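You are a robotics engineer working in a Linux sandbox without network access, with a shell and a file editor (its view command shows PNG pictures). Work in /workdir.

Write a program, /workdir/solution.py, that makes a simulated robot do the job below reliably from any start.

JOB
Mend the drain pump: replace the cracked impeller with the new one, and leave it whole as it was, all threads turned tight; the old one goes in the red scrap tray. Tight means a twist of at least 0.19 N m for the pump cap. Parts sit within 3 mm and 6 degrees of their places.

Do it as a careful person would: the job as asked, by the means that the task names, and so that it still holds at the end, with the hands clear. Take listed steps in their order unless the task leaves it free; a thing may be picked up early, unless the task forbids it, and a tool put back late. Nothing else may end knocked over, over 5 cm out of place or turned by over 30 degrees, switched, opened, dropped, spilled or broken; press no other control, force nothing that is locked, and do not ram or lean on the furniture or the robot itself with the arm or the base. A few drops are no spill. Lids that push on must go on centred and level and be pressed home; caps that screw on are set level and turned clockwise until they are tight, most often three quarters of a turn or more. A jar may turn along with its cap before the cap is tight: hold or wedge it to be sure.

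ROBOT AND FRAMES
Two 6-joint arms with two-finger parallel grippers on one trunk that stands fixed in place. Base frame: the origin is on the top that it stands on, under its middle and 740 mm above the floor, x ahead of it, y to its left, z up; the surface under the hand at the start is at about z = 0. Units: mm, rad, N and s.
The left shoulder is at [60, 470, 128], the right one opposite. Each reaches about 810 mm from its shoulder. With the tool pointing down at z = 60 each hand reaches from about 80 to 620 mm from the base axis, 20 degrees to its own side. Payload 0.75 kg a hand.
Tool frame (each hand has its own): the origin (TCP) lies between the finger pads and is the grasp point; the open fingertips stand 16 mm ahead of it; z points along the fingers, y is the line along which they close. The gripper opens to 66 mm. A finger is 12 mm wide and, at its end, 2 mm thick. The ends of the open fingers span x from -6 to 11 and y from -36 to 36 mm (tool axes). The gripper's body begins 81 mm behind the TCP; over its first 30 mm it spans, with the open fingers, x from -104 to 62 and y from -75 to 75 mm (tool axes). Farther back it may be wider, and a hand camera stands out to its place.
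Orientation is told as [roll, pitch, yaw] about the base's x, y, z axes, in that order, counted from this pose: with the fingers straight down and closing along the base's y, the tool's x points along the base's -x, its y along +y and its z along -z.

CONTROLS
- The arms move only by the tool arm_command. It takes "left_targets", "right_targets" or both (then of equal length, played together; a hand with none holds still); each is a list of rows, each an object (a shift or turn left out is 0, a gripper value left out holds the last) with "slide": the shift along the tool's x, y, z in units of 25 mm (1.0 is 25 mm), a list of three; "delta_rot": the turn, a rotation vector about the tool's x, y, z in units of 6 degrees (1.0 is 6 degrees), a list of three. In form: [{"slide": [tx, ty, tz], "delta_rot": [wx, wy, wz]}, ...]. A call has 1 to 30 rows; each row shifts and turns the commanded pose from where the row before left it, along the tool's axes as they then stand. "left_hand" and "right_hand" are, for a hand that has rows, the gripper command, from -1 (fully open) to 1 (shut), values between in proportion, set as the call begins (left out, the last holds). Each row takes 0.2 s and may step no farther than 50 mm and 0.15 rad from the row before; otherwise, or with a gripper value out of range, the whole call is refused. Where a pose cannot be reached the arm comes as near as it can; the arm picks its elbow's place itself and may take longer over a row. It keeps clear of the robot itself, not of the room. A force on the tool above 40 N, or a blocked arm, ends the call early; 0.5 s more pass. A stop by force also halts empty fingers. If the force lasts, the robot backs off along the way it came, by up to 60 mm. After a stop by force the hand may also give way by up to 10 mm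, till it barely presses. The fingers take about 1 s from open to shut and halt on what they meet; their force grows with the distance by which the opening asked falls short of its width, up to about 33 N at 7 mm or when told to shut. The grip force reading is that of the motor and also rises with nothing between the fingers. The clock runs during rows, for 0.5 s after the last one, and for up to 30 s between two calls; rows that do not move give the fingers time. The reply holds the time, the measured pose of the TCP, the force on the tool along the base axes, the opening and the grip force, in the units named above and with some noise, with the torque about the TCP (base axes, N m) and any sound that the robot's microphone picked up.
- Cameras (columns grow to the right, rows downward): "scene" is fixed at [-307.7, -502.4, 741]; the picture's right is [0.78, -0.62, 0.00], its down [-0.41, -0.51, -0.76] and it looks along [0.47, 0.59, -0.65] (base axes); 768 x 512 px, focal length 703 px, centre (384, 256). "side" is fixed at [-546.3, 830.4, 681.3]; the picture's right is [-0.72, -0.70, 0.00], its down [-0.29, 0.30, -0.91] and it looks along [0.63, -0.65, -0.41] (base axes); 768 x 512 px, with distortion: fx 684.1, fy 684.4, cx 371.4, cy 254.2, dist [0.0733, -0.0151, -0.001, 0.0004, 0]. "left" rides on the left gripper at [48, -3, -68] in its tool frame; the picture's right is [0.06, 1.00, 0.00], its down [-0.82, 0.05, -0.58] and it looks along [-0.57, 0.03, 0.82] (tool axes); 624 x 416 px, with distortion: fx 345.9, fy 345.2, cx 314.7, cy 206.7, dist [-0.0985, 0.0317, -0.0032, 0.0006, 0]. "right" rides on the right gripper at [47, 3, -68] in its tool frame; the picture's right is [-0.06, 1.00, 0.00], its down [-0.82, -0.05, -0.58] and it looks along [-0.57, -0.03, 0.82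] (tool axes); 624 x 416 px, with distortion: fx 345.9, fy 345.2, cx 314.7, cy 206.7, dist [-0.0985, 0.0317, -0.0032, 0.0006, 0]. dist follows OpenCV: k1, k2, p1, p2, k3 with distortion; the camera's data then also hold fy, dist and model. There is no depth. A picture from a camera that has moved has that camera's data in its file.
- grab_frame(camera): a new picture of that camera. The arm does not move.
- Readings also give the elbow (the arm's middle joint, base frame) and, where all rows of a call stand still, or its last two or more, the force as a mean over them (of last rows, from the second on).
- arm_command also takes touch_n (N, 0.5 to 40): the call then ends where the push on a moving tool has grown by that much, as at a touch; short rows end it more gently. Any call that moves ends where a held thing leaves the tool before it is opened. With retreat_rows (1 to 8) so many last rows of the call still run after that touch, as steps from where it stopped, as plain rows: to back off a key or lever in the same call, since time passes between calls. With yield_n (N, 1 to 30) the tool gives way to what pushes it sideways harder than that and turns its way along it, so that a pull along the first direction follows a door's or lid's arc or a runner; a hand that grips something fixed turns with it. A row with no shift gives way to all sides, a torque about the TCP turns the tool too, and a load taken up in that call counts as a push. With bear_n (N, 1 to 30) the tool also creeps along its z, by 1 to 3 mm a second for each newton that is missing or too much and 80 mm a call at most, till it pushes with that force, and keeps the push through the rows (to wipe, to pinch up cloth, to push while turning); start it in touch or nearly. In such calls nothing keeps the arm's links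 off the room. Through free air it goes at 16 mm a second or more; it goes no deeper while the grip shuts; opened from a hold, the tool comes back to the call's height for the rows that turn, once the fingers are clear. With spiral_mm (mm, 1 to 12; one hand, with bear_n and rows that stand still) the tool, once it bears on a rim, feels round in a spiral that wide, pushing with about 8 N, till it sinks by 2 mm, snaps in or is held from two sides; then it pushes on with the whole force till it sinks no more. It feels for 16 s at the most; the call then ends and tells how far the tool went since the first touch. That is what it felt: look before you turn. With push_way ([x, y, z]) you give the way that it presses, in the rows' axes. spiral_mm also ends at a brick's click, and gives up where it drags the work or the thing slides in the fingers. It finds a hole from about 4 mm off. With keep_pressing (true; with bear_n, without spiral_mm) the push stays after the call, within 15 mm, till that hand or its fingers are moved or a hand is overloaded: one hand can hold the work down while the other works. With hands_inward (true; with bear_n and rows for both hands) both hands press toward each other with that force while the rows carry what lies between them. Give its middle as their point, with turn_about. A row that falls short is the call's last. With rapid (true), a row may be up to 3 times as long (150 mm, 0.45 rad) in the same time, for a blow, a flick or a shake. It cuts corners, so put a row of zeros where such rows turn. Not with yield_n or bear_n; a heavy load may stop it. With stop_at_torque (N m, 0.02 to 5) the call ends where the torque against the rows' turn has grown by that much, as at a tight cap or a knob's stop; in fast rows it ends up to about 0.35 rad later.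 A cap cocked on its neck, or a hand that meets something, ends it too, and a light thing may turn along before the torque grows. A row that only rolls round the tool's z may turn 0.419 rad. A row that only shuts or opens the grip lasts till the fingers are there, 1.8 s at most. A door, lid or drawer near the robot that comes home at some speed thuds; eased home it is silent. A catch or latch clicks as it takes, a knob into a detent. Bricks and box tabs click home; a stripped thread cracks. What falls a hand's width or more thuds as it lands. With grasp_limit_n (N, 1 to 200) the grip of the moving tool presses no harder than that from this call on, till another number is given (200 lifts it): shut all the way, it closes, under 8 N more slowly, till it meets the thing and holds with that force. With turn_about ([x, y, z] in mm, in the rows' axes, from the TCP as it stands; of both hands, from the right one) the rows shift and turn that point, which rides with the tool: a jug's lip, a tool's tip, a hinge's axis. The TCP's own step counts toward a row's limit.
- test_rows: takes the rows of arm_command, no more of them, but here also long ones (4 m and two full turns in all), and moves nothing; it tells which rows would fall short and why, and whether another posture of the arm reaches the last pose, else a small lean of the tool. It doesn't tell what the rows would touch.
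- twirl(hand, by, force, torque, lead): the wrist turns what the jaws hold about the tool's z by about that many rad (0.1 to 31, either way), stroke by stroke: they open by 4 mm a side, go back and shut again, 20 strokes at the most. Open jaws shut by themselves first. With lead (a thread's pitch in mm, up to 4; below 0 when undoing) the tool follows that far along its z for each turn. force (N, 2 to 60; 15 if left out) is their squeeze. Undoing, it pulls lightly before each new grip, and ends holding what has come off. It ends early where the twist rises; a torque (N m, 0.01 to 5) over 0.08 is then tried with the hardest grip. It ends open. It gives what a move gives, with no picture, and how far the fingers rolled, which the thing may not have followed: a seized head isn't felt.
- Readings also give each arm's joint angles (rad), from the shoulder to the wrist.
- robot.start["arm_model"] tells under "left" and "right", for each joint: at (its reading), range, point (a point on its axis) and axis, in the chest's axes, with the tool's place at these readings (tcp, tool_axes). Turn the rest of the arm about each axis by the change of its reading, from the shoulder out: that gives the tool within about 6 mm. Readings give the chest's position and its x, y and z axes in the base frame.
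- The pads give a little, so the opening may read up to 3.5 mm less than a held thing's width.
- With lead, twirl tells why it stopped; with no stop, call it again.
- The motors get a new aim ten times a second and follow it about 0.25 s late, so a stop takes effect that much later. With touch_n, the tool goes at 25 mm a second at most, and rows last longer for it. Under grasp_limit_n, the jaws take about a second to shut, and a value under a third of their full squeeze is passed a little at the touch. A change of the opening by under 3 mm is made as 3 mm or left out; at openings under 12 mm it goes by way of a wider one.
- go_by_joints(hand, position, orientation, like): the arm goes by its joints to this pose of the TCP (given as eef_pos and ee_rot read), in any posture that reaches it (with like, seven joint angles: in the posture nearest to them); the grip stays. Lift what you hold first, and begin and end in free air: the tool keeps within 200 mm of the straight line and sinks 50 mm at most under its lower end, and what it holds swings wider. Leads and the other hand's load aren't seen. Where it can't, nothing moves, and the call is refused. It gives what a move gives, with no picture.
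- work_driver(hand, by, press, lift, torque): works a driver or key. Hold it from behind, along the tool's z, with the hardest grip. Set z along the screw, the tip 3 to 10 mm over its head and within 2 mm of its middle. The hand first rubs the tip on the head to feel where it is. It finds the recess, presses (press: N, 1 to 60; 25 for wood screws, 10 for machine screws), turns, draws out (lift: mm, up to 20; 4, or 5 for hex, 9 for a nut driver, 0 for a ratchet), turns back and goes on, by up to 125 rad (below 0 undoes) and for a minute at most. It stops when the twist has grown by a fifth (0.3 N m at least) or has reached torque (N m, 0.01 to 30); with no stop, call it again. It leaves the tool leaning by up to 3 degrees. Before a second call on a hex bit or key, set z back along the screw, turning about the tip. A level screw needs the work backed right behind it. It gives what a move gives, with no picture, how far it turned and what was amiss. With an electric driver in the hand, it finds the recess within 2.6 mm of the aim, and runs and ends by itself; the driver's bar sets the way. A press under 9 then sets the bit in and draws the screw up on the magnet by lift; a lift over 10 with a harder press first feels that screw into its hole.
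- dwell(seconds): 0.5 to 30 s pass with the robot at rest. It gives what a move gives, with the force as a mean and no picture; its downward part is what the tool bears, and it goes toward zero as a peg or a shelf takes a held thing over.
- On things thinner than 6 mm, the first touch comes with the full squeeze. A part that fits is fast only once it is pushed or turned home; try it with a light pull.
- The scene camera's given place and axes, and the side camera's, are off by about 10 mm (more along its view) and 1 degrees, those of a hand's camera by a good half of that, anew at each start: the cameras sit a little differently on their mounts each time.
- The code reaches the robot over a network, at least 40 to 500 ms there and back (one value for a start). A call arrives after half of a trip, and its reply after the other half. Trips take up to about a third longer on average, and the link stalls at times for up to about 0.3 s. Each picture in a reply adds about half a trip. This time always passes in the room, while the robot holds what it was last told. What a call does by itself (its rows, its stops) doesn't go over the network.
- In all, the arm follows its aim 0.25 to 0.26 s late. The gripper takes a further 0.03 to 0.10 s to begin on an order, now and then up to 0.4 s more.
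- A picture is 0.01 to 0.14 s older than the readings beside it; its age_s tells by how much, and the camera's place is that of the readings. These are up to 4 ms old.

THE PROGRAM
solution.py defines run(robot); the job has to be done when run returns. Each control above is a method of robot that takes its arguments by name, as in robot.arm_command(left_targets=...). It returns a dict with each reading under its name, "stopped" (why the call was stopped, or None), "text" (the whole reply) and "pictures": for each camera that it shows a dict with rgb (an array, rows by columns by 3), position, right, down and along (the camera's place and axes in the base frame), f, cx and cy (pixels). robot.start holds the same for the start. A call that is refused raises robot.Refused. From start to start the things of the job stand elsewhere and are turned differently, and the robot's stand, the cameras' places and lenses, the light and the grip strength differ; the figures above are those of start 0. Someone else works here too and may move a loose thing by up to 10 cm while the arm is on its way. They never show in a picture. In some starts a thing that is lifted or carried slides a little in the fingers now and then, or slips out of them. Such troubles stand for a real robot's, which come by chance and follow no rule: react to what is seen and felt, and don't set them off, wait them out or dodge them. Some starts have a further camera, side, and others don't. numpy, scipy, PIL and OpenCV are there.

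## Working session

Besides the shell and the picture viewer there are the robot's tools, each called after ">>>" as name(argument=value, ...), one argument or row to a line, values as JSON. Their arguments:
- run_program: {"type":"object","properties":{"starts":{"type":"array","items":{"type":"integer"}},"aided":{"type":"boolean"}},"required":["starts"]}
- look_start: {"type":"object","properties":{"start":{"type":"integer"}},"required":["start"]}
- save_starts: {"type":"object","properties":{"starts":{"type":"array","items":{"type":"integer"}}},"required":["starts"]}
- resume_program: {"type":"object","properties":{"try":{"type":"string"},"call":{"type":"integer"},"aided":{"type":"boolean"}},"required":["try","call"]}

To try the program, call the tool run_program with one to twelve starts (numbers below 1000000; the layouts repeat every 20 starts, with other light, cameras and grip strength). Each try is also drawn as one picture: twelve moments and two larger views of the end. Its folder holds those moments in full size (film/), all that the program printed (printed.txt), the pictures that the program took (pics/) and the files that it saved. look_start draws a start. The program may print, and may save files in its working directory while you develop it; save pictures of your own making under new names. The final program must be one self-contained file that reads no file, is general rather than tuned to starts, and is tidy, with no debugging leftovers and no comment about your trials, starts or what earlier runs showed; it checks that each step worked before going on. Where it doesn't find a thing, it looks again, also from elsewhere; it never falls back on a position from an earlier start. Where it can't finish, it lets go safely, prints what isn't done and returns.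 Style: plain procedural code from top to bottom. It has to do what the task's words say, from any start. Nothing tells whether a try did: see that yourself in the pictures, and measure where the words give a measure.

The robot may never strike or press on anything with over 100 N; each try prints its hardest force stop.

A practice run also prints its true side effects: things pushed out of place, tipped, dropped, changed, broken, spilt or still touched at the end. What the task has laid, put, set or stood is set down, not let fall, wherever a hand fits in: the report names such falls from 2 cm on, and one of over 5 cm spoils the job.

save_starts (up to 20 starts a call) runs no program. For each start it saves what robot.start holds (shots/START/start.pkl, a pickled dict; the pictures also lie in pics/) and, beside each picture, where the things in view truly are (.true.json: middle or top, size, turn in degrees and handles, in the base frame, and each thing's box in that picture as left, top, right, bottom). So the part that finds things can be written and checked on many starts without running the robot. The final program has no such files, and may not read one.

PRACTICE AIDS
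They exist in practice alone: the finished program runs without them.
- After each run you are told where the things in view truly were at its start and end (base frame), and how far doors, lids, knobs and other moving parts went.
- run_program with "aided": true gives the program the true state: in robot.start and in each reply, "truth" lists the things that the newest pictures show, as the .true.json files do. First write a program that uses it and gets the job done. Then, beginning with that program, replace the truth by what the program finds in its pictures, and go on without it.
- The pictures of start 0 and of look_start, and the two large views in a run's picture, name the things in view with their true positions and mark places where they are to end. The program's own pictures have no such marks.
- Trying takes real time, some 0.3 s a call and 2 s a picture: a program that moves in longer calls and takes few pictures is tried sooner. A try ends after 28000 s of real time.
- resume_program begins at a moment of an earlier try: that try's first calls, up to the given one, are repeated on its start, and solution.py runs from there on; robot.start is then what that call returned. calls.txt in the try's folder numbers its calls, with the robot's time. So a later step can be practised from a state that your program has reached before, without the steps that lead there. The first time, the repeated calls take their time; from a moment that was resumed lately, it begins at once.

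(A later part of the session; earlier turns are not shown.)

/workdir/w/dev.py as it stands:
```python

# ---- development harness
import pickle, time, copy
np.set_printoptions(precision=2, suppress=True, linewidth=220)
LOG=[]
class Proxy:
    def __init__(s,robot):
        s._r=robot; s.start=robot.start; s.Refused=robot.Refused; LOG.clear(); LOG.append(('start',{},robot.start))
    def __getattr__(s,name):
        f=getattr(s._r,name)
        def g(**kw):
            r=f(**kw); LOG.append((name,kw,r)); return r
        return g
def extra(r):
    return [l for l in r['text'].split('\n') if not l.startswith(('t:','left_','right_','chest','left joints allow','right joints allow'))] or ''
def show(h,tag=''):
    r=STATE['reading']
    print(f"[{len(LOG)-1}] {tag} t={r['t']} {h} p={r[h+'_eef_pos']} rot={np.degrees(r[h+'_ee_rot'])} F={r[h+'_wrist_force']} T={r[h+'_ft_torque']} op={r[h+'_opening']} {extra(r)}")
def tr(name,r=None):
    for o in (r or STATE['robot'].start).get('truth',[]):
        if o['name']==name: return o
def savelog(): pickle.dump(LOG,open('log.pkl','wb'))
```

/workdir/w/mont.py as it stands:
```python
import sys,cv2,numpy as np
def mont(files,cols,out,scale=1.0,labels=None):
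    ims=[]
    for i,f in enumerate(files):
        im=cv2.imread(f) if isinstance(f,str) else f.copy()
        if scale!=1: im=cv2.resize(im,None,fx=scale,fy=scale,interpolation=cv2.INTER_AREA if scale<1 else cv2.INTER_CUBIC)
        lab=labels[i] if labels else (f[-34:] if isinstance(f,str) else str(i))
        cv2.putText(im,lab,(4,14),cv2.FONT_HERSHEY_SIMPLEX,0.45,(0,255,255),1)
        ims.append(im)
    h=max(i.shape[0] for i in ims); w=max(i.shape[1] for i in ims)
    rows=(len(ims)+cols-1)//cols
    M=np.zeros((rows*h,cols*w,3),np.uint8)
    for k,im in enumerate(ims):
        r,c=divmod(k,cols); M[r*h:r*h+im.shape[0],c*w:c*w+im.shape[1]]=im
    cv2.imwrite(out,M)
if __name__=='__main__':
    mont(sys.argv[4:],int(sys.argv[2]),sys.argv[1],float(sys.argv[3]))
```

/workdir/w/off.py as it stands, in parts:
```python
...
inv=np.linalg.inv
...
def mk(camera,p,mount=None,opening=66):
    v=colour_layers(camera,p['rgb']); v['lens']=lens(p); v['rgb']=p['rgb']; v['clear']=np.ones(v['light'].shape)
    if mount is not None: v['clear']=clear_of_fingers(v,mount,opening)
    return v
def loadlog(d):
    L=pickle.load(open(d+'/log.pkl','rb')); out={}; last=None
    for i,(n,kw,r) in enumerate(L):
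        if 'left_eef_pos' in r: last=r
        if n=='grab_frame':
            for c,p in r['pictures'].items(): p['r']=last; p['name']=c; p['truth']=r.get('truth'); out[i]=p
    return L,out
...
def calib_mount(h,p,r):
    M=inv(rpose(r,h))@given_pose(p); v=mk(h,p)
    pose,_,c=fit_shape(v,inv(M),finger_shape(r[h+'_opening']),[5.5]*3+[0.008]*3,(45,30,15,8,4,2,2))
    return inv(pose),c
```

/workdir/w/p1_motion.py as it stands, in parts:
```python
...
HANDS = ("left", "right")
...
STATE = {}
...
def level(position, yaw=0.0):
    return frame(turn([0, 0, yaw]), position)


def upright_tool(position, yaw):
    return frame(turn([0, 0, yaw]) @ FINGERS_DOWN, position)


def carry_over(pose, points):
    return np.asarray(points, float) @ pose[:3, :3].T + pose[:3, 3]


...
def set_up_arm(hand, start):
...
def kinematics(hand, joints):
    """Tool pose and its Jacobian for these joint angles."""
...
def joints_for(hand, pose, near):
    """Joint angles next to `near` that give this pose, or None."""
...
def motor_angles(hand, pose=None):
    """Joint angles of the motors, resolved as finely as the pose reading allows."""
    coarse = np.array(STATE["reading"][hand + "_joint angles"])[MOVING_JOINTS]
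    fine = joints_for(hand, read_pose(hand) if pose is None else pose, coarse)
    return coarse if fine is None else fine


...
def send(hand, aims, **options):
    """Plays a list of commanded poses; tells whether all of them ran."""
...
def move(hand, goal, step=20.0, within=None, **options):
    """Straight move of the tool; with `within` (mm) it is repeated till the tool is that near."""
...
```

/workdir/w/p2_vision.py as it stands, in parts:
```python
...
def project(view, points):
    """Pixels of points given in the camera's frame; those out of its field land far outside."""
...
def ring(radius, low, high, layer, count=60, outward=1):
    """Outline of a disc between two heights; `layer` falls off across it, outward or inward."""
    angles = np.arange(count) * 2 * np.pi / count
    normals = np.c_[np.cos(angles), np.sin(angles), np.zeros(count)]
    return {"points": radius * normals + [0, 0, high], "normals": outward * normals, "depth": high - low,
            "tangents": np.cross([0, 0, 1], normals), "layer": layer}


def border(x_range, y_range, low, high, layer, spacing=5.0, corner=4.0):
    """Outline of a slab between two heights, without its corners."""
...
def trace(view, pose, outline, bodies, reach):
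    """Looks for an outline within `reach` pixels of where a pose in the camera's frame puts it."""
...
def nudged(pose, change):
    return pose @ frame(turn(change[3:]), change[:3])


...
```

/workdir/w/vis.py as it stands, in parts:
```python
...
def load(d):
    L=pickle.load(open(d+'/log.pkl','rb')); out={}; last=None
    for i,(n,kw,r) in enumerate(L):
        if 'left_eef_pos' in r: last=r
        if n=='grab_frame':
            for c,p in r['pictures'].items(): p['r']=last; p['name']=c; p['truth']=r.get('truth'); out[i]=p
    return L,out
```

```bash
cd /workdir; cat > w/a12.py <<'E'
exec(open('w/off.py').read())
mode=sys.argv[1]
def colour_layers(camera, rgb):
    rgb = gaussian_filter(rgb.astype(np.float32), (0.6, 0.6, 0)) + 1
    red, green, blue = np.log(rgb[::4, ::4].reshape(-1, 3)).T
    wooden = (green > 4) & (red - blue > 0.2) & (green - blue > 0.12) & (abs(red - green - 0.15) < 0.25)
    if wooden.mean() > 0.1 or camera not in WOOD:
        WOOD[camera] = np.exp(np.median(np.array([red, green, blue])[:, wooden], axis=1))
    red, green, blue = np.moveaxis(rgb / WOOD[camera] * [1.0, 0.87, 0.68], 2, 0)
    total = red + green + blue + 0.25
    light = (red + green + blue) / 2.55
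    if mode=='lin': total=2.5
    if mode=='half': total=np.sqrt(total*2.5)
    return {"light": light, "dark": -light,"blue": 3 * (blue - red) / total}
L,pics=loadlog('runs/012_start1'); st=L[0][2]
mount,S,P0,g=pickle.load(open('w/fit12b.pkl','rb'))
for h,i in (('left',53),('right',143)): mount[h]=calib_mount(h,pics[i],pics[i]['r'])[0]; print(mount[h][:3,3])
STATE['reading']=st
for h in HANDS: set_up_arm(h,st)
ids=list(S); poses={i:S[i][2]@level([0,0,-5.2]) for i in ids}
V={i:mk(pics[i]['name'],pics[i],mount[pics[i]['name']],pics[i]['r'][pics[i]['name']+'_opening']) for i in ids}
def shape(g):
    b=border((-80,80),(-65,65),0,8,'blue'); P=b['points']; n=b['normals']
    P[n[:,0]==1,0]=g[0]; P[n[:,0]==-1,0]=-g[0]; P[n[:,1]==1,1]=g[1]; P[n[:,1]==-1,1]=-g[1]; P[:,2]=g[3]; b['depth']=g[3]-g[2]
    return {'outlines':[b,ring(g[4],g[5],g[6],'dark')],'bodies':[(40,40,106)]}
g=np.array([80.5,65.7,5.2,8,42,108.2,111.5,0,0]); g0=g.copy(); sg=np.array([3,3,3,3,3,0.1,3,float(sys.argv[2]),float(sys.argv[2])])
def obs(v,pose,g,reach):
    out=[]
    for k,o in enumerate(shape(g)['outlines']):
        P,E,A,n=trace(v,pose,o,shape(g)['bodies'],reach)
        idx=np.array([np.argmin(np.linalg.norm(o['points'][:,:2]-p[:2],axis=1)) for p in P],int)
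        out.append((idx,np.abs(P[:,2]-o['points'][idx,2])>1e-6,E,A))
    return out
def res(v,pose,g,ob):
    r=[]
    for k,(o,(idx,low,E,A)) in enumerate(zip(shape(g)['outlines'],ob)):
        P=o['points'][idx].copy(); P[low,2]-=o['depth']; r.append(((project(v,carry_over(pose,P))-E)*A).sum(1)+g[7+k])
    return np.concatenate(r)
P0=level(P0[:3,3]*[1,1,0],np.arctan2(P0[1,0],P0[0,0]))
def pose_of(i,a,e):
    h,q=S[i][:2]
    return nudged(inv(kinematics(h,q+a[:6]+e)[0]@mount[h])@P0@level([a[6],a[7],0],a[8]),np.zeros(6))
A={'left':np.r_[np.radians([0.88,-0.05,0.02,-1.71,-.5,-5]),-.9,-.9,-.02],'right':np.r_[np.radians([1.18,-.58,.52,-.92,-2.84,-.38]),-1.6,.3,.01]}; Ej={i:np.zeros(6) for i in ids}
ng=len(g)
for reach in (3,2.5,2,2):
    O={i:obs(V[i],poses[i],g,reach) for i in ids}
    for rep in range(3):
        n=ng+18+6*len(ids); H=np.zeros((n,n)); b=np.zeros(n); allr=[]
        for k,i in enumerate(ids):
            h=S[i][0]; a=A[h]; e0=Ej[i]; r=res(V[i],pose_of(i,a,e0),g,O[i])
            J=[(res(V[i],pose_of(i,a,e0),g+1e-4*e,O[i])-r)/1e-4 for e in np.eye(ng)]+[(res(V[i],pose_of(i,a+1e-6*e,e0),g,O[i])-r)/1e-6 for e in np.eye(9)]
            J=np.array(J+J[ng:ng+6]).T; w=1/(1+(r/(reach/5 if rep or reach<3 else 5))**2)/0.6**2; idx=np.r_[np.arange(ng),ng+9*(h=='right')+np.arange(9),ng+18+6*k+np.arange(6)]
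            H[np.ix_(idx,idx)]+=J.T@(J*w[:,None]); b[idx]-=J.T@(w*r); allr.append(r)
        sa=np.r_[[.05]*6,1,1,.01]; pr=1/np.r_[sg,sa,sa,np.full(6*len(ids),0.001)]**2; x=np.r_[g-g0,A['left'],A['right'],np.concatenate([Ej[i] for i in ids])]
        d=np.linalg.solve(H+np.diag(pr),b-pr*x); g=g+d[:ng]; A['left']+=d[ng:ng+9]; A['right']+=d[ng+9:ng+18]
        for k,i in enumerate(ids): Ej[i]+=d[ng+18+6*k:ng+24+6*k]; poses[i]=pose_of(i,A[S[i][0]],Ej[i])
print(mode,np.median(np.abs(np.concatenate(allr))),g,'sd',np.sqrt(np.diag(inv(H+np.diag(pr))))[:ng])
print(np.degrees(A['left'][:6]),np.degrees(A['right'][:6]),'slack mrad',np.std(list(Ej.values()),0)*1000)
E
for m in lin half norm; do python3 w/a12.py $m 1 & python3 w/a12.py $m 0.001; wait; done
```

```text
[ 43.45  -4.58 -65.06]
[ 47.39   3.75 -66.21]
lin 0.07048436508068087 [ 80.02  65.18   5.64   9.55  41.86 108.21 111.79   0.    -0.  ] sd [0.11 0.09 0.33 0.23 0.05 0.1  0.13 0.   0.  ]
[ 0.83  0.1  -0.09 -1.66 -0.66 -4.96] [ 1.2  -0.32  0.22 -0.97 -2.75 -0.16] slack mrad [0.33 0.33 0.31 0.36 0.37 0.15]
[ 43.45  -4.58 -65.06]
[ 47.39   3.75 -66.21]
lin 0.09300485378585124 [ 80.02  65.18   5.79   9.54  41.97 108.2  111.9    0.03  -0.22] sd [0.19 0.17 0.34 0.24 0.1  0.1  0.16 0.21 0.17]
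[ 0.84  0.09 -0.09 -1.67 -0.65 -4.95] [ 1.2  -0.32  0.2  -0.97 -2.74 -0.17] slack mrad [0.3  0.29 0.31 0.36 0.36 0.15]
[ 43.45  -4.58 -65.06]
[ 47.39   3.75 -66.21]
half 0.07529960007242044 [ 79.98  65.24   6.8    9.35  41.86 108.2  111.81   0.    -0.  ] sd [0.11 0.09 0.26 0.23 0.05 0.1  0.13 0.   0.  ]
[ 0.84  0.1  -0.09 -1.67 -0.65 -4.93] [ 1.19 -0.38  0.31 -0.94 -2.83 -0.19] slack mrad [0.32 0.41 0.3  0.42 0.49 0.19]
[ 43.45  -4.58 -65.06]
[ 47.39   3.75 -66.21]
half 0.09133733336955918 [ 80.    65.26   6.89   9.36  41.96 108.2  111.92   0.    -0.21] sd [0.17 0.16 0.27 0.24 0.09 0.1  0.15 0.19 0.17]
[ 0.84  0.09 -0.08 -1.67 -0.65 -4.93] [ 1.19 -0.37  0.3  -0.94 -2.82 -0.19] slack mrad [0.3  0.37 0.31 0.41 0.48 0.19]
[ 43.45  -4.58 -65.06]
[ 47.39   3.75 -66.21]
norm 0.1150178675520081 [ 80.1   65.38   6.68   9.19  41.97 108.2  111.9   -0.15  -0.25] sd [0.17 0.16 0.27 0.24 0.09 0.1  0.15 0.19 0.17]
[ 0.84  0.13 -0.16 -1.66 -0.59 -4.92] [ 1.18 -0.35  0.28 -0.92 -2.81 -0.15] slack mrad [0.32 0.33 0.34 0.42 0.49 0.21]
[ 43.45  -4.58 -65.06]
[ 47.39   3.75 -66.21]
norm 0.08235539541297558 [ 79.92  65.23   6.67   9.15  41.85 108.2  111.78  -0.    -0.  ] sd [0.11 0.09 0.25 0.23 0.05 0.1  0.13 0.   0.  ]
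[ 0.84  0.15 -0.16 -1.66 -0.6  -4.92] [ 1.18 -0.36  0.31 -0.93 -2.84 -0.16] slack mrad [0.34 0.38 0.33 0.41 0.49 0.2 ]
```

```bash
cd /workdir; cat > w/e10.py <<'E'
def run(robot):
    robot=Proxy(robot); STATE.update(robot=robot,reading=robot.start)
    for h in HANDS: set_up_arm(h,robot.start)
    h='left'
    try:
        move('right',upright_tool([250,-330,260],0.6))
        move(h,upright_tool([290,40,200],-1.0))
        q0=joints_for(h,upright_tool([290,40,200],-1.0),motor_angles(h))
        def go(dq,hold=0,tag=''):
            a=kinematics(h,q0+np.array(dq)/1000)[0]; send(h,[a]*(1+hold))
            print(tag,STATE['reading']['t'],'cmd',np.array(dq,float),'q',(motor_angles(h)-q0)*1000,'F',STATE['reading'][h+'_wrist_force'])
        tri=list(range(0,30,3))+list(range(30,-30,-3))+list(range(-30,1,3))
        for x in tri: go(x*np.array([0.4,1,1,0.4,1,0.4]),tag='all')
        for x in tri: go(x*np.array([0,0,1,0,0,0]),tag='elb')
        for x in tri[::1]: go(x*np.array([0,0,0,0,0.7,0]),tag='pit')
        for x in (40,-40,25,-25):
            for k in range(5): go(x*np.array([0.4,1,1,0.4,1,0.4]),tag='step')
    finally: savelog()
E
cat w/p1_motion.py w/dev.py w/e10.py > solution.py
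```

```text
(no output)
```

>>> run_program(
  starts=[1],
)

```text
start 1: the program crashed; ended at 104 s after 131 calls; force stops 0; side effects: none; picture: runs/013_start1/film.png
truly, at the start (base frame, mm): drain pump middle [309.0, 20.0, 54.0], turned -109.0 degrees; new impeller middle [209.0, 259.0, 17.0], turned -77.0 degrees; pump cap middle [309.0, 20.0, 115.0], turned -109.0 degrees; pump scrap top [269.0, -226.0, 4.0], turned -80.0 degrees; pump leaflet middle [530.0, 65.0, 133.0], turned -85.0 degrees; red scrap tray middle [269.0, -226.0, 6.0], turned -80.0 degrees; green spares tray middle [240.0, 312.0, 6.0], turned -77.0 degrees
truly, at the end (base frame, mm): drain pump middle [309.0, 20.0, 54.0], turned -109.0 degrees; new impeller middle [209.0, 259.0, 17.0], turned -77.0 degrees; pump cap middle [309.0, 20.0, 115.0], turned -109.0 degrees; pump scrap top [269.0, -226.0, 4.0], turned -80.0 degrees; pump leaflet middle [530.0, 65.0, 133.0], turned -85.0 degrees; red scrap tray middle [269.0, -226.0, 6.0], turned -80.0 degrees; green spares tray middle [240.0, 312.0, 6.0], turned -77.0 degrees
6  -3.36   0.21   0.68 -12.96   2.9 ] F [1.2, -2.4, 0.5]
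pit 94.3 cmd [ -0.   -0.   -0.   -0.  -14.7  -0. ] q [ -1.97  -3.87   3.05   0.68 -15.29   3.07] F [2.2, -6.2, 3.0]
pit 95.1 cmd [ -0.   -0.   -0.   -0.  -12.6  -0. ] q [ -2.41  -2.52   1.14   1.   -10.75   3.68] F [-0.1, 0.1, -0.2]
pit 95.9 cmd [ -0.   -0.   -0.   -0.  -10.5  -0. ] q [ -2.97  -2.89   1.74   1.01 -10.98   3.12] F [-0.2, 2.6, -2.2]
pit 96.6 cmd [-0.  -0.  -0.  -0.  -8.4 -0. ] q [ -2.97  -2.84   1.33   1.01 -10.62   3.12] F [-1.6, 2.7, -1.3]
pit 97.4 cmd [-0.  -0.  -0.  -0.  -6.3 -0. ] q [ -3.06  -3.24   1.98   1.01 -10.87   3.02] F [-0.4, 2.8, -2.5]
pit 98.1 cmd [-0.  -0.  -0.  -0.  -4.2 -0. ] q [ -2.43  -2.87   1.38  -1.   -10.47   3.47] F [1.6, -3.2, 2.4]
pit 98.9 cmd [-0.  -0.  -0.  -0.  -2.1 -0. ] q [ -2.52  -3.32   2.45  -1.   -11.09   3.38] F [1.7, -3.3, 0.9]
pit 99.6 cmd [0. 0. 0. 0. 0. 0.] q [-2.07 -2.52  2.45 -1.67  4.22  2.75] F [-3.3, 6.8, -4.2]
step 100.5 cmd [16. 40. 40. 16. 40. 16.] q [12.75 31.55 32.24 10.39 43.71 16.74] F [-3.4, 5.0, -2.1]
step 101.3 cmd [16. 40. 40. 16. 40. 16.] q [13.47 33.1  32.39 15.87 46.51 17.27] F [-0.8, 1.3, 2.1]
step 102.0 cmd [16. 40. 40. 16. 40. 16.] q [13.39 34.8  30.38 16.06 48.81 17.24] F [-0.3, 0.5, 1.7]
step 102.8 cmd [16. 40. 40. 16. 40. 16.] q [13.39 34.79 30.74 16.06 48.47 17.24] F [0.1, 1.3, 1.4]
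step 103.5 cmd [16. 40. 40. 16. 40. 16.] q [13.39 34.77 31.11 16.06 48.12 17.23] F [-1.1, 0.1, 1.4]
Traceback (most recent call last):
  File "solution.py", line 254, in run
    for k in range(5): go(x*np.array([0.4,1,1,0.4,1,0.4]),tag='step')
                       ~~^^^^^^^^^^^^^^^^^^^^^^^^^^^^^^^^^^^^^^^^^^^^
  File "solution.py", line 247, in go
    a=kinematics(h,q0+np.array(dq)/1000)[0]; send(h,[a]*(1+hold))
                                             ~~~~^^^^^^^^^^^^^^^^
  File "solution.py", line 144, in send
    reply = STATE["robot"].arm_command(**{hand + "_targets": rows}, **options)
  File "solution.py", line 227, in g
    r=f(**kw); LOG.append((name,kw,r)); return r
Refused: row 1 steps farther than a row can; nothing moved
```

```bash
cd /workdir; cut -c1-150 runs/013_start1/printed.txt | head -124 | sed 's/ \+/ /g'
```

```text
all 7.3 cmd [0. 0. 0. 0. 0. 0.] q [-0.23 9.8 -6.65 -2.45 4.07 -0.5 ] F [3.4, -7.0, 1.2]
all 8.1 cmd [1.2 3. 3. 1.2 3. 1.2] q [-0.66 9.31 8.59 -0.87 -3.79 1.24] F [6.0, -8.9, 1.9]
all 8.8 cmd [2.4 6. 6. 2.4 6. 2.4] q [-0.66 9.79 7.26 3.85 5.72 0.75] F [-0.3, -0.4, -2.2]
all 9.6 cmd [3.6 9. 9. 3.6 9. 3.6] q [-0.13 9.23 10. 2.54 11.67 2.13] F [-1.6, 3.0, -2.8]
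all 10.3 cmd [ 4.8 12. 12. 4.8 12. 4.8] q [-0.09 10.04 8.67 6.56 11.86 2.63] F [2.2, -4.0, 1.4]
all 11.1 cmd [ 6. 15. 15. 6. 15. 6.] q [ 0.17 9.11 15.05 7.06 13.4 0.95] F [2.1, -4.3, 2.7]
all 11.9 cmd [ 7.2 18. 18. 7.2 18. 7.2] q [ 3.1 10.49 14.55 5.5 16.64 3.7 ] F [2.1, -2.6, 1.4]
all 12.6 cmd [ 8.4 21. 21. 8.4 21. 8.4] q [ 4.12 10.58 15.96 5.14 22.2 4.67] F [-1.0, 1.6, 2.1]
all 13.4 cmd [ 9.6 24. 24. 9.6 24. 9.6] q [ 5.44 13.22 19.56 4.8 23.02 5.92] F [-1.3, 3.1, -0.3]
all 14.1 cmd [10.8 27. 27. 10.8 27. 10.8] q [ 7.78 14.22 23.45 5.37 23.09 8.31] F [-0.2, 0.0, 1.4]
all 14.9 cmd [12. 30. 30. 12. 30. 12.] q [ 7.48 12.96 38.77 11.27 20.57 6.67] F [0.3, -1.3, 1.3]
all 15.7 cmd [10.8 27. 27. 10.8 27. 10.8] q [ 8.21 16.98 33.18 9.93 29.28 7.27] F [-2.3, 6.6, -2.5]
all 16.4 cmd [ 9.6 24. 24. 9.6 24. 9.6] q [ 7.91 16.96 29.28 8.47 28.31 6.8 ] F [-2.8, 7.6, -1.8]
all 17.1 cmd [ 8.4 21. 21. 8.4 21. 8.4] q [ 5.73 18.6 24.58 9.86 24.23 6.81] F [0.8, -1.9, 1.0]
all 17.9 cmd [ 7.2 18. 18. 7.2 18. 7.2] q [ 5.93 18.53 24.56 5.6 21.68 6.46] F [0.6, -3.1, 0.3]
all 18.7 cmd [ 6. 15. 15. 6. 15. 6.] q [ 4.75 17.62 21.35 6.82 16.66 6.45] F [2.0, -4.3, 0.5]
all 19.4 cmd [ 4.8 12. 12. 4.8 12. 4.8] q [ 1.41 17.85 18.05 6.1 12.77 4.03] F [2.7, -7.3, 1.3]
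all 20.2 cmd [3.6 9. 9. 3.6 9. 3.6] q [ 0.76 17.11 18.43 1.68 8.47 3.87] F [-0.4, -0.3, -2.2]
all 20.9 cmd [2.4 6. 6. 2.4 6. 2.4] q [ 0.71 18.15 9.89 1.26 10.98 3.8 ] F [-0.9, 0.6, -3.5]
all 21.7 cmd [1.2 3. 3. 1.2 3. 1.2] q [-0.89 17.53 4.69 2.46 7.68 2.35] F [4.2, -7.9, 0.6]
all 22.4 cmd [0. 0. 0. 0. 0. 0.] q [-0.23 10.41 9.83 1.43 -3.3 3.9 ] F [5.7, -9.8, 2.1]
all 23.3 cmd [-1.2 -3. -3. -1.2 -3. -1.2] q [-2.48 9.61 0.03 -3.43 -2.33 2.17] F [5.4, -10.3, 1.8]
all 24.0 cmd [-2.4 -6. -6. -2.4 -6. -2.4] q [-3.82 9.06 -8.14 -1.84 1.24 2.99] F [-0.5, 0.7, -3.4]
all 24.8 cmd [-3.6 -9. -9. -3.6 -9. -3.6] q [-4.19 5.58 -7.77 -2.58 -4.61 2.55] F [4.6, -8.1, 1.8]
all 25.5 cmd [ -4.8 -12. -12. -4.8 -12. -4.8] q [ -7.64 4.01 -10.87 -3.14 -6.94 1.04] F [3.3, -6.8, -0.1]
all 26.3 cmd [ -6. -15. -15. -6. -15. -6.] q [ -7.38 4.3 -14.33 -6.39 -6.52 0.98] F [1.2, -2.3, -3.2]
all 27.0 cmd [ -7.2 -18. -18. -7.2 -18. -7.2] q [ -7.98 -4.76 -13.97 -5.83 -15.92 0.45] F [4.4, -8.5, 1.5]
all 27.8 cmd [ -8.4 -21. -21. -8.4 -21. -8.4] q [ -9.9 -6.54 -17.54 -6.47 -19.54 -1.53] F [4.8, -9.2, 2.4]
all 28.7 cmd [ -9.6 -24. -24. -9.6 -24. -9.6] q [-11.02 -11.96 -16.82 -11.07 -23.53 -4.03] F [2.7, -5.2, -0.9]
all 29.5 cmd [-10.8 -27. -27. -10.8 -27. -10.8] q [-12.94 -16.11 -19.11 -11.78 -27.07 -5.01] F [4.9, -7.9, 1.9]
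all 30.2 cmd [-12. -30. -30. -12. -30. -12.] q [-13.82 -16.34 -21.56 -10.09 -29.54 -5.75] F [3.1, -5.2, -0.9]
all 31.0 cmd [-10.8 -27. -27. -10.8 -27. -10.8] q [-13.86 -18.55 -22.17 -8.39 -30.86 -5.67] F [2.1, -6.6, 0.2]
all 31.7 cmd [ -9.6 -24. -24. -9.6 -24. -9.6] q [-13.61 -19.29 -21.4 -8.91 -28.86 -10.46] F [2.9, -4.7, 0.6]
all 32.5 cmd [ -8.4 -21. -21. -8.4 -21. -8.4] q [-12.72 -20.26 -20.21 -9.28 -20.03 -10.64] F [-1.3, 1.3, -2.6]
all 33.2 cmd [ -7.2 -18. -18. -7.2 -18. -7.2] q [-12.14 -19.14 -18.78 -6.05 -19.8 -10.77] F [0.9, -2.4, -0.2]
all 34.0 cmd [ -6. -15. -15. -6. -15. -6.] q [-11.92 -20.68 -15.87 -5.57 -14.19 -10.52] F [-1.4, 1.8, -0.4]
all 34.8 cmd [ -4.8 -12. -12. -4.8 -12. -4.8] q [ -7.19 -19.46 -16.97 -5.42 -10.3 -7.78] F [-0.9, 1.8, -0.6]
all 35.5 cmd [-3.6 -9. -9. -3.6 -9. -3.6] q [ -7.27 -19.3 -2.75 -5.55 -12.64 -7.82] F [2.6, -4.3, 3.4]
all 36.3 cmd [-2.4 -6. -6. -2.4 -6. -2.4] q [ -7.28 -19.84 -0.61 -0.25 -10.61 -7.34] F [-3.3, 5.0, -1.0]
all 37.0 cmd [-1.2 -3. -3. -1.2 -3. -1.2] q [ -4.98 -14.39 -2.58 -1.72 -3.96 1.83] F [-2.5, 4.3, -0.9]
all 37.8 cmd [0. 0. 0. 0. 0. 0.] q [ -3.82 -10.8 -1.81 -0.89 1.64 1.08] F [-2.7, 5.2, -2.0]
elb 38.5 cmd [0. 0. 0. 0. 0. 0.] q [ -3.64 -11.01 -1.46 -0.89 1.51 1.26] F [-2.0, 5.0, -0.9]
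elb 39.3 cmd [0. 0. 3. 0. 0. 0.] q [ -3.45 -11.22 6.23 -2.41 0.17 1.29] F [1.1, -3.5, 2.7]
elb 40.1 cmd [0. 0. 6. 0. 0. 0.] q [-1.66 -9.23 7.68 -2.25 -1.28 3.1 ] F [1.8, -3.6, 3.7]
elb 40.8 cmd [0. 0. 9. 0. 0. 0.] q [ -1.63 -10.04 9.67 -2.17 -1.46 3.15] F [-0.7, 0.4, 0.3]
elb 41.6 cmd [ 0. 0. 12. 0. 0. 0.] q [ -1.54 -10.7 11.07 -2.17 -2.21 3.24] F [0.5, 0.4, 1.4]
elb 42.3 cmd [ 0. 0. 15. 0. 0. 0.] q [-2.29 -9.61 18.02 -1.59 -3.27 2.54] F [2.7, -3.4, 3.1]
elb 43.1 cmd [ 0. 0. 18. 0. 0. 0.] q [-2.62 -9.81 20.39 -1.18 -0.45 2.26] F [-3.6, 7.6, -2.5]
elb 43.8 cmd [ 0. 0. 21. 0. 0. 0.] q [-1.24 -9.55 21.98 -3.17 -2.13 3.43] F [1.2, -2.7, 3.2]
elb 44.6 cmd [ 0. 0. 24. 0. 0. 0.] q [ -2.28 -10.1 33.64 -1.68 -7.34 2.54] F [3.3, -4.7, 2.7]
elb 45.3 cmd [ 0. 0. 27. 0. 0. 0.] q [-2.41 -8.81 28.96 -1.11 3.02 2.45] F [-4.6, 9.1, -3.5]
elb 46.1 cmd [ 0. 0. 30. 0. 0. 0.] q [-2.45 -8.89 28.76 -1.03 4.29 2.41] F [-2.2, 2.2, 0.6]
elb 46.9 cmd [ 0. 0. 27. 0. 0. 0.] q [-2.36 -8.53 28.52 -1.02 4.18 2.51] F [-2.7, 4.8, -1.7]
elb 47.6 cmd [ 0. 0. 24. 0. 0. 0.] q [-1.68 -6.39 25.32 -0.25 2.16 3.28] F [-0.1, -1.0, 0.2]
elb 48.4 cmd [ 0. 0. 21. 0. 0. 0.] q [-1.68 -6.39 25.32 -0.25 2.16 3.28] F [-2.3, 3.9, -1.5]
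elb 49.1 cmd [ 0. 0. 18. 0. 0. 0.] q [-1.66 -7.77 20.48 -0.67 3.4 3.26] F [-4.8, 9.1, -4.2]
elb 49.9 cmd [ 0. 0. 15. 0. 0. 0.] q [-1.65 -6.39 18.55 -2.84 2.13 3.04] F [-0.3, 1.8, 0.2]
elb 50.6 cmd [ 0. 0. 12. 0. 0. 0.] q [-1.57 -7.21 20.2 -3.01 -0.7 3.11] F [-1.4, 4.5, -1.8]
elb 51.4 cmd [0. 0. 9. 0. 0. 0.] q [-2.77 -8.49 20.59 0.82 -2.13 2.31] F [-2.0, 4.2, -1.6]
elb 52.1 cmd [0. 0. 6. 0. 0. 0.] q [-2.57 -7.67 18.91 0.83 -1.28 2.51] F [-5.0, 7.6, -3.5]
elb 52.9 cmd [0. 0. 3. 0. 0. 0.] q [-1.91 -4.59 0.47 0.34 8.11 3.13] F [-5.2, 9.9, -4.4]
elb 53.6 cmd [0. 0. 0. 0. 0. 0.] q [-1.67 -6.45 4.17 -2.17 0.46 3.1 ] F [0.4, 0.4, 0.5]
elb 54.4 cmd [ 0. 0. -3. 0. 0. 0.] q [-1.67 -6.45 4.17 -2.17 0.46 3.1 ] F [-2.1, 3.1, -1.3]
elb 55.1 cmd [ 0. 0. -6. 0. 0. 0.] q [-1.85 -6.75 3.98 -0.16 0.78 3.14] F [-4.0, 6.8, -2.5]
elb 55.9 cmd [ 0. 0. -9. 0. 0. 0.] q [-1.65 -5.73 -0.36 -0.33 2.11 3.31] F [-3.3, 7.9, -3.4]
elb 56.6 cmd [ 0. 0. -12. 0. 0. 0.] q [-2.09 -5.98 -6.32 -0.74 3.32 2.83] F [-3.0, 4.9, -1.4]
elb 57.4 cmd [ 0. 0. -15. 0. 0. 0.] q [ -2.5 -5.8 -11.61 1.02 5.29 2.61] F [-2.6, 4.2, -2.4]
elb 58.1 cmd [ 0. 0. -18. 0. 0. 0.] q [ -2.24 -5.98 -12.65 -1.16 4.68 2.63] F [-2.9, 7.1, -4.5]
elb 58.9 cmd [ 0. 0. -21. 0. 0. 0.] q [ -1.98 -6.2 -17.97 -1.49 6.23 2.84] F [-4.4, 8.6, -4.7]
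elb 59.6 cmd [ 0. 0. -24. 0. 0. 0.] q [ -2.09 -5.34 -20.04 0.43 6.27 2.94] F [-2.0, 1.8, -0.5]
elb 60.4 cmd [ 0. 0. -27. 0. 0. 0.] q [ -2.46 -4.5 -23.38 -0.81 5.87 2.43] F [-4.5, 8.0, -4.7]
elb 61.2 cmd [ 0. 0. -30. 0. 0. 0.] q [ -2.15 -4.32 -28.32 -2.15 6.73 2.58] F [-4.7, 8.5, -4.9]
elb 61.9 cmd [ 0. 0. -27. 0. 0. 0.] q [ -3.11 -6.43 -29.51 -0.45 5.88 1.81] F [2.2, -2.0, 2.5]
elb 62.7 cmd [ 0. 0. -24. 0. 0. 0.] q [ -2.8 -4.82 -27.81 -0.29 4.55 2.14] F [1.8, -4.3, 3.1]
elb 63.4 cmd [ 0. 0. -21. 0. 0. 0.] q [ -1.58 -4.22 -21.42 -2.16 -0.27 3.16] F [2.2, -4.8, 2.7]
elb 64.2 cmd [ 0. 0. -18. 0. 0. 0.] q [ -2.08 -4.03 -16.4 -1.9 -2.49 2.71] F [1.4, -3.1, 1.5]
elb 64.9 cmd [ 0. 0. -15. 0. 0. 0.] q [-2.53 -4.76 -8.55 -1.56 -5.63 2.3 ] F [4.1, -6.1, 3.7]
elb 65.7 cmd [ 0. 0. -12. 0. 0. 0.] q [-2.27 -6.27 -5.77 -2.5 -5.82 3.47] F [-2.4, 4.5, -2.5]
elb 66.4 cmd [ 0. 0. -9. 0. 0. 0.] q [-2.27 -6.27 -5.77 -2.5 -5.82 3.47] F [2.2, -4.1, 2.2]
elb 67.2 cmd [ 0. 0. -6. 0. 0. 0.] q [-2.34 -3.83 -7.81 -2.75 2.83 2.36] F [-2.9, 4.8, -2.0]
elb 67.9 cmd [ 0. 0. -3. 0. 0. 0.] q [-2.26 -4.5 -6.37 -2.75 2.07 2.45] F [0.4, 0.2, 1.2]
elb 68.7 cmd [0. 0. 0. 0. 0. 0.] q [-2.16 -4.31 -5.34 -2.75 0.85 2.55] F [1.7, -2.7, 3.3]
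pit 69.5 cmd [0. 0. 0. 0. 0. 0.] q [-2.35 -5.22 -3.19 -2.75 -0.4 2.36] F [0.9, -3.2, 2.9]
pit 70.2 cmd [0. 0. 0. 0. 2.1 0. ] q [-1.25 -5.33 2.35 -4.42 -1.67 3.29] F [1.9, -5.9, 3.2]
pit 71.0 cmd [0. 0. 0. 0. 4.2 0. ] q [-1.66 -3.25 -1.39 -0.25 1.65 3.31] F [-1.3, 1.9, -0.4]
pit 71.7 cmd [0. 0. 0. 0. 6.3 0. ] q [-2.05 -4.73 -0.64 0.58 12.34 3.02] F [-5.2, 7.9, -3.4]
pit 72.5 cmd [0. 0. 0. 0. 8.4 0. ] q [-2.15 -5.08 -0.41 0.58 12.46 2.92] F [-2.0, 3.6, -1.5]
pit 73.2 cmd [ 0. 0. 0. 0. 10.5 0. ] q [-2.15 -5.08 -0.41 0.58 12.46 2.92] F [-1.8, 2.1, -0.9]
pit 74.0 cmd [ 0. 0. 0. 0. 12.6 0. ] q [-2.15 -5.13 0.01 0.58 12.09 2.92] F [1.0, -3.6, 2.0]
pit 74.7 cmd [ 0. 0. 0. 0. 14.7 0. ] q [-1.64 -4.93 6.76 -1. 10.29 3.24] F [3.4, -6.5, 3.3]
pit 75.5 cmd [ 0. 0. 0. 0. 16.8 0. ] q [-1.96 -4.71 6.47 -0.43 17.33 2.98] F [-3.2, 7.2, -4.6]
pit 76.2 cmd [ 0. 0. 0. 0. 18.9 0. ] q [-1.96 -4.66 6.06 -0.43 17.7 2.98] F [0.6, -1.1, 0.4]
pit 77.0 cmd [ 0. 0. 0. 0. 21. 0.] q [-1.96 -4.66 6.06 -0.43 17.7 2.98] F [0.7, -1.8, 0.8]
pit 77.7 cmd [ 0. 0. 0. 0. 18.9 0. ] q [-1.96 -4.66 6.06 -0.43 17.7 2.98] F [-3.0, 5.7, -3.4]
pit 78.5 cmd [ 0. 0. 0. 0. 16.8 0. ] q [-1.96 -4.61 5.65 -0.43 18.06 2.98] F [-2.5, 5.9, -3.4]
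pit 79.2 cmd [ 0. 0. 0. 0. 14.7 0. ] q [-2.01 -4.37 -0.84 -0.84 19.32 2.88] F [-5.3, 9.3, -5.2]
pit 80.0 cmd [ 0. 0. 0. 0. 12.6 0. ] q [-2.1 -3.7 -2.26 -0.84 20.08 2.79] F [-4.6, 9.6, -4.3]
pit 80.8 cmd [ 0. 0. 0. 0. 10.5 0. ] q [-1.76 -3.12 -3.57 0.92 17.65 3.35] F [1.0, -1.5, 1.5]
pit 81.5 cmd [0. 0. 0. 0. 8.4 0. ] q [-1.76 -3.12 -3.57 0.92 17.65 3.35] F [0.2, -0.6, 1.1]
pit 82.3 cmd [0. 0. 0. 0. 6.3 0. ] q [-1.23 -3.99 -0.18 -1.58 9.32 4.59] F [3.7, -4.5, 2.8]
pit 83.0 cmd [0. 0. 0. 0. 4.2 0. ] q [-1.41 -3.77 -0.53 -1.58 9.45 4.41] F [-2.7, 4.8, -2.6]
pit 83.8 cmd [0. 0. 0. 0. 2.1 0. ] q [-1.41 -3.72 -0.95 -1.58 9.82 4.41] F [-5.0, 8.5, -3.4]
pit 84.5 cmd [0. 0. 0. 0. 0. 0.] q [-1.98 -3.98 -0.21 2.01 4.02 3.24] F [0.2, -0.7, 0.5]
pit 85.3 cmd [-0. -0. -0. -0. -2.1 -0. ] q [-1.76 -3.88 -0.03 -0.41 -1.08 3.19] F [2.6, -5.2, 3.5]
pit 86.0 cmd [-0. -0. -0. -0. -4.2 -0. ] q [-1.93 -2.52 -1.92 -0.25 1.45 3.05] F [1.3, -3.5, 2.8]
pit 86.8 cmd [-0. -0. -0. -0. -6.3 -0. ] q [-1.93 -2.52 -1.92 -0.25 1.45 3.05] F [-2.4, 4.5, -3.4]
pit 87.6 cmd [-0. -0. -0. -0. -8.4 -0. ] q [-2.23 -5.09 2.65 1.1 -8.69 2.87] F [1.0, -0.9, 2.5]
pit 88.3 cmd [ -0. -0. -0. -0. -10.5 -0. ] q [-2.13 -4.74 2.42 1.09 -8.8 2.97] F [-2.8, 4.1, -1.8]
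pit 89.1 cmd [ -0. -0. -0. -0. -12.6 -0. ] q [ -1.85 -4.13 1.43 -1.08 -10.26 3.04] F [1.7, -2.6, 1.9]
pit 89.8 cmd [ -0. -0. -0. -0. -14.7 -0. ] q [ -1.85 -4.13 1.43 -1.08 -10.26 3.04] F [-1.6, 0.1, 0.3]
pit 90.6 cmd [ -0. -0. -0. -0. -16.8 -0. ] q [ -1.85 -4.13 1.43 -1.08 -10.26 3.04] F [0.5, -0.5, 0.0]
pit 91.3 cmd [ -0. -0. -0. -0. -18.9 -0. ] q [ -1.85 -4.13 1.43 -1.08 -10.26 3.04] F [0.9, 0.2, 0.1]
pit 92.1 cmd [ -0. -0. -0. -0. -21. -0.] q [ -1.97 -3.4 0.25 0.84 -10.97 3.1 ] F [-1.2, 1.0, 0.0]
pit 92.8 cmd [ -0. -0. -0. -0. -18.9 -0. ] q [ -2.16 -3.36 0.21 0.68 -12.96 2.9 ] F [0.8, -2.5, 2.2]
pit 93.6 cmd [ -0. -0. -0. -0. -16.8 -0. ] q [ -2.16 -3.36 0.21 0.68 -12.96 2.9 ] F [1.2, -2.4, 0.5]
pit 94.3 cmd [ -0. -0. -0. -0. -14.7 -0. ] q [ -1.97 -3.87 3.05 0.68 -15.29 3.07] F [2.2, -6.2, 3.0]
pit 95.1 cmd [ -0. -0. -0. -0. -12.6 -0. ] q [ -2.41 -2.52 1.14 1. -10.75 3.68] F [-0.1, 0.1, -0.2]
pit 95.9 cmd [ -0. -0. -0. -0. -10.5 -0. ] q [ -2.97 -2.89 1.74 1.01 -10.98 3.12] F [-0.2, 2.6, -2.2]
pit 96.6 cmd [-0. -0. -0. -0. -8.4 -0. ] q [ -2.97 -2.84 1.33 1.01 -10.62 3.12] F [-1.6, 2.7, -1.3]
pit 97.4 cmd [-0. -0. -0. -0. -6.3 -0. ] q [ -3.06 -3.24 1.98 1.01 -10.87 3.02] F [-0.4, 2.8, -2.5]
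pit 98.1 cmd [-0. -0. -0. -0. -4.2 -0. ] q [ -2.43 -2.87 1.38 -1. -10.47 3.47] F [1.6, -3.2, 2.4]
pit 98.9 cmd [-0. -0. -0. -0. -2.1 -0. ] q [ -2.52 -3.32 2.45 -1. -11.09 3.38] F [1.7, -3.3, 0.9]
pit 99.6 cmd [0. 0. 0. 0. 0. 0.] q [-2.07 -2.52 2.45 -1.67 4.22 2.75] F [-3.3, 6.8, -4.2]
step 100.5 cmd [16. 40. 40. 16. 40. 16.] q [12.75 31.55 32.24 10.39 43.71 16.74] F [-3.4, 5.0, -2.1]
```

```bash
cd /workdir; python3 w/mont.py w/m1.png 3 1.0 runs/009_start0/pics/{225,228,233,238}_left.png runs/010_start0/pics/{249,253,255,264,274}_left.png runs/011_start0/pics/{285,287,299}_left.png
```

```text
(no output)
```

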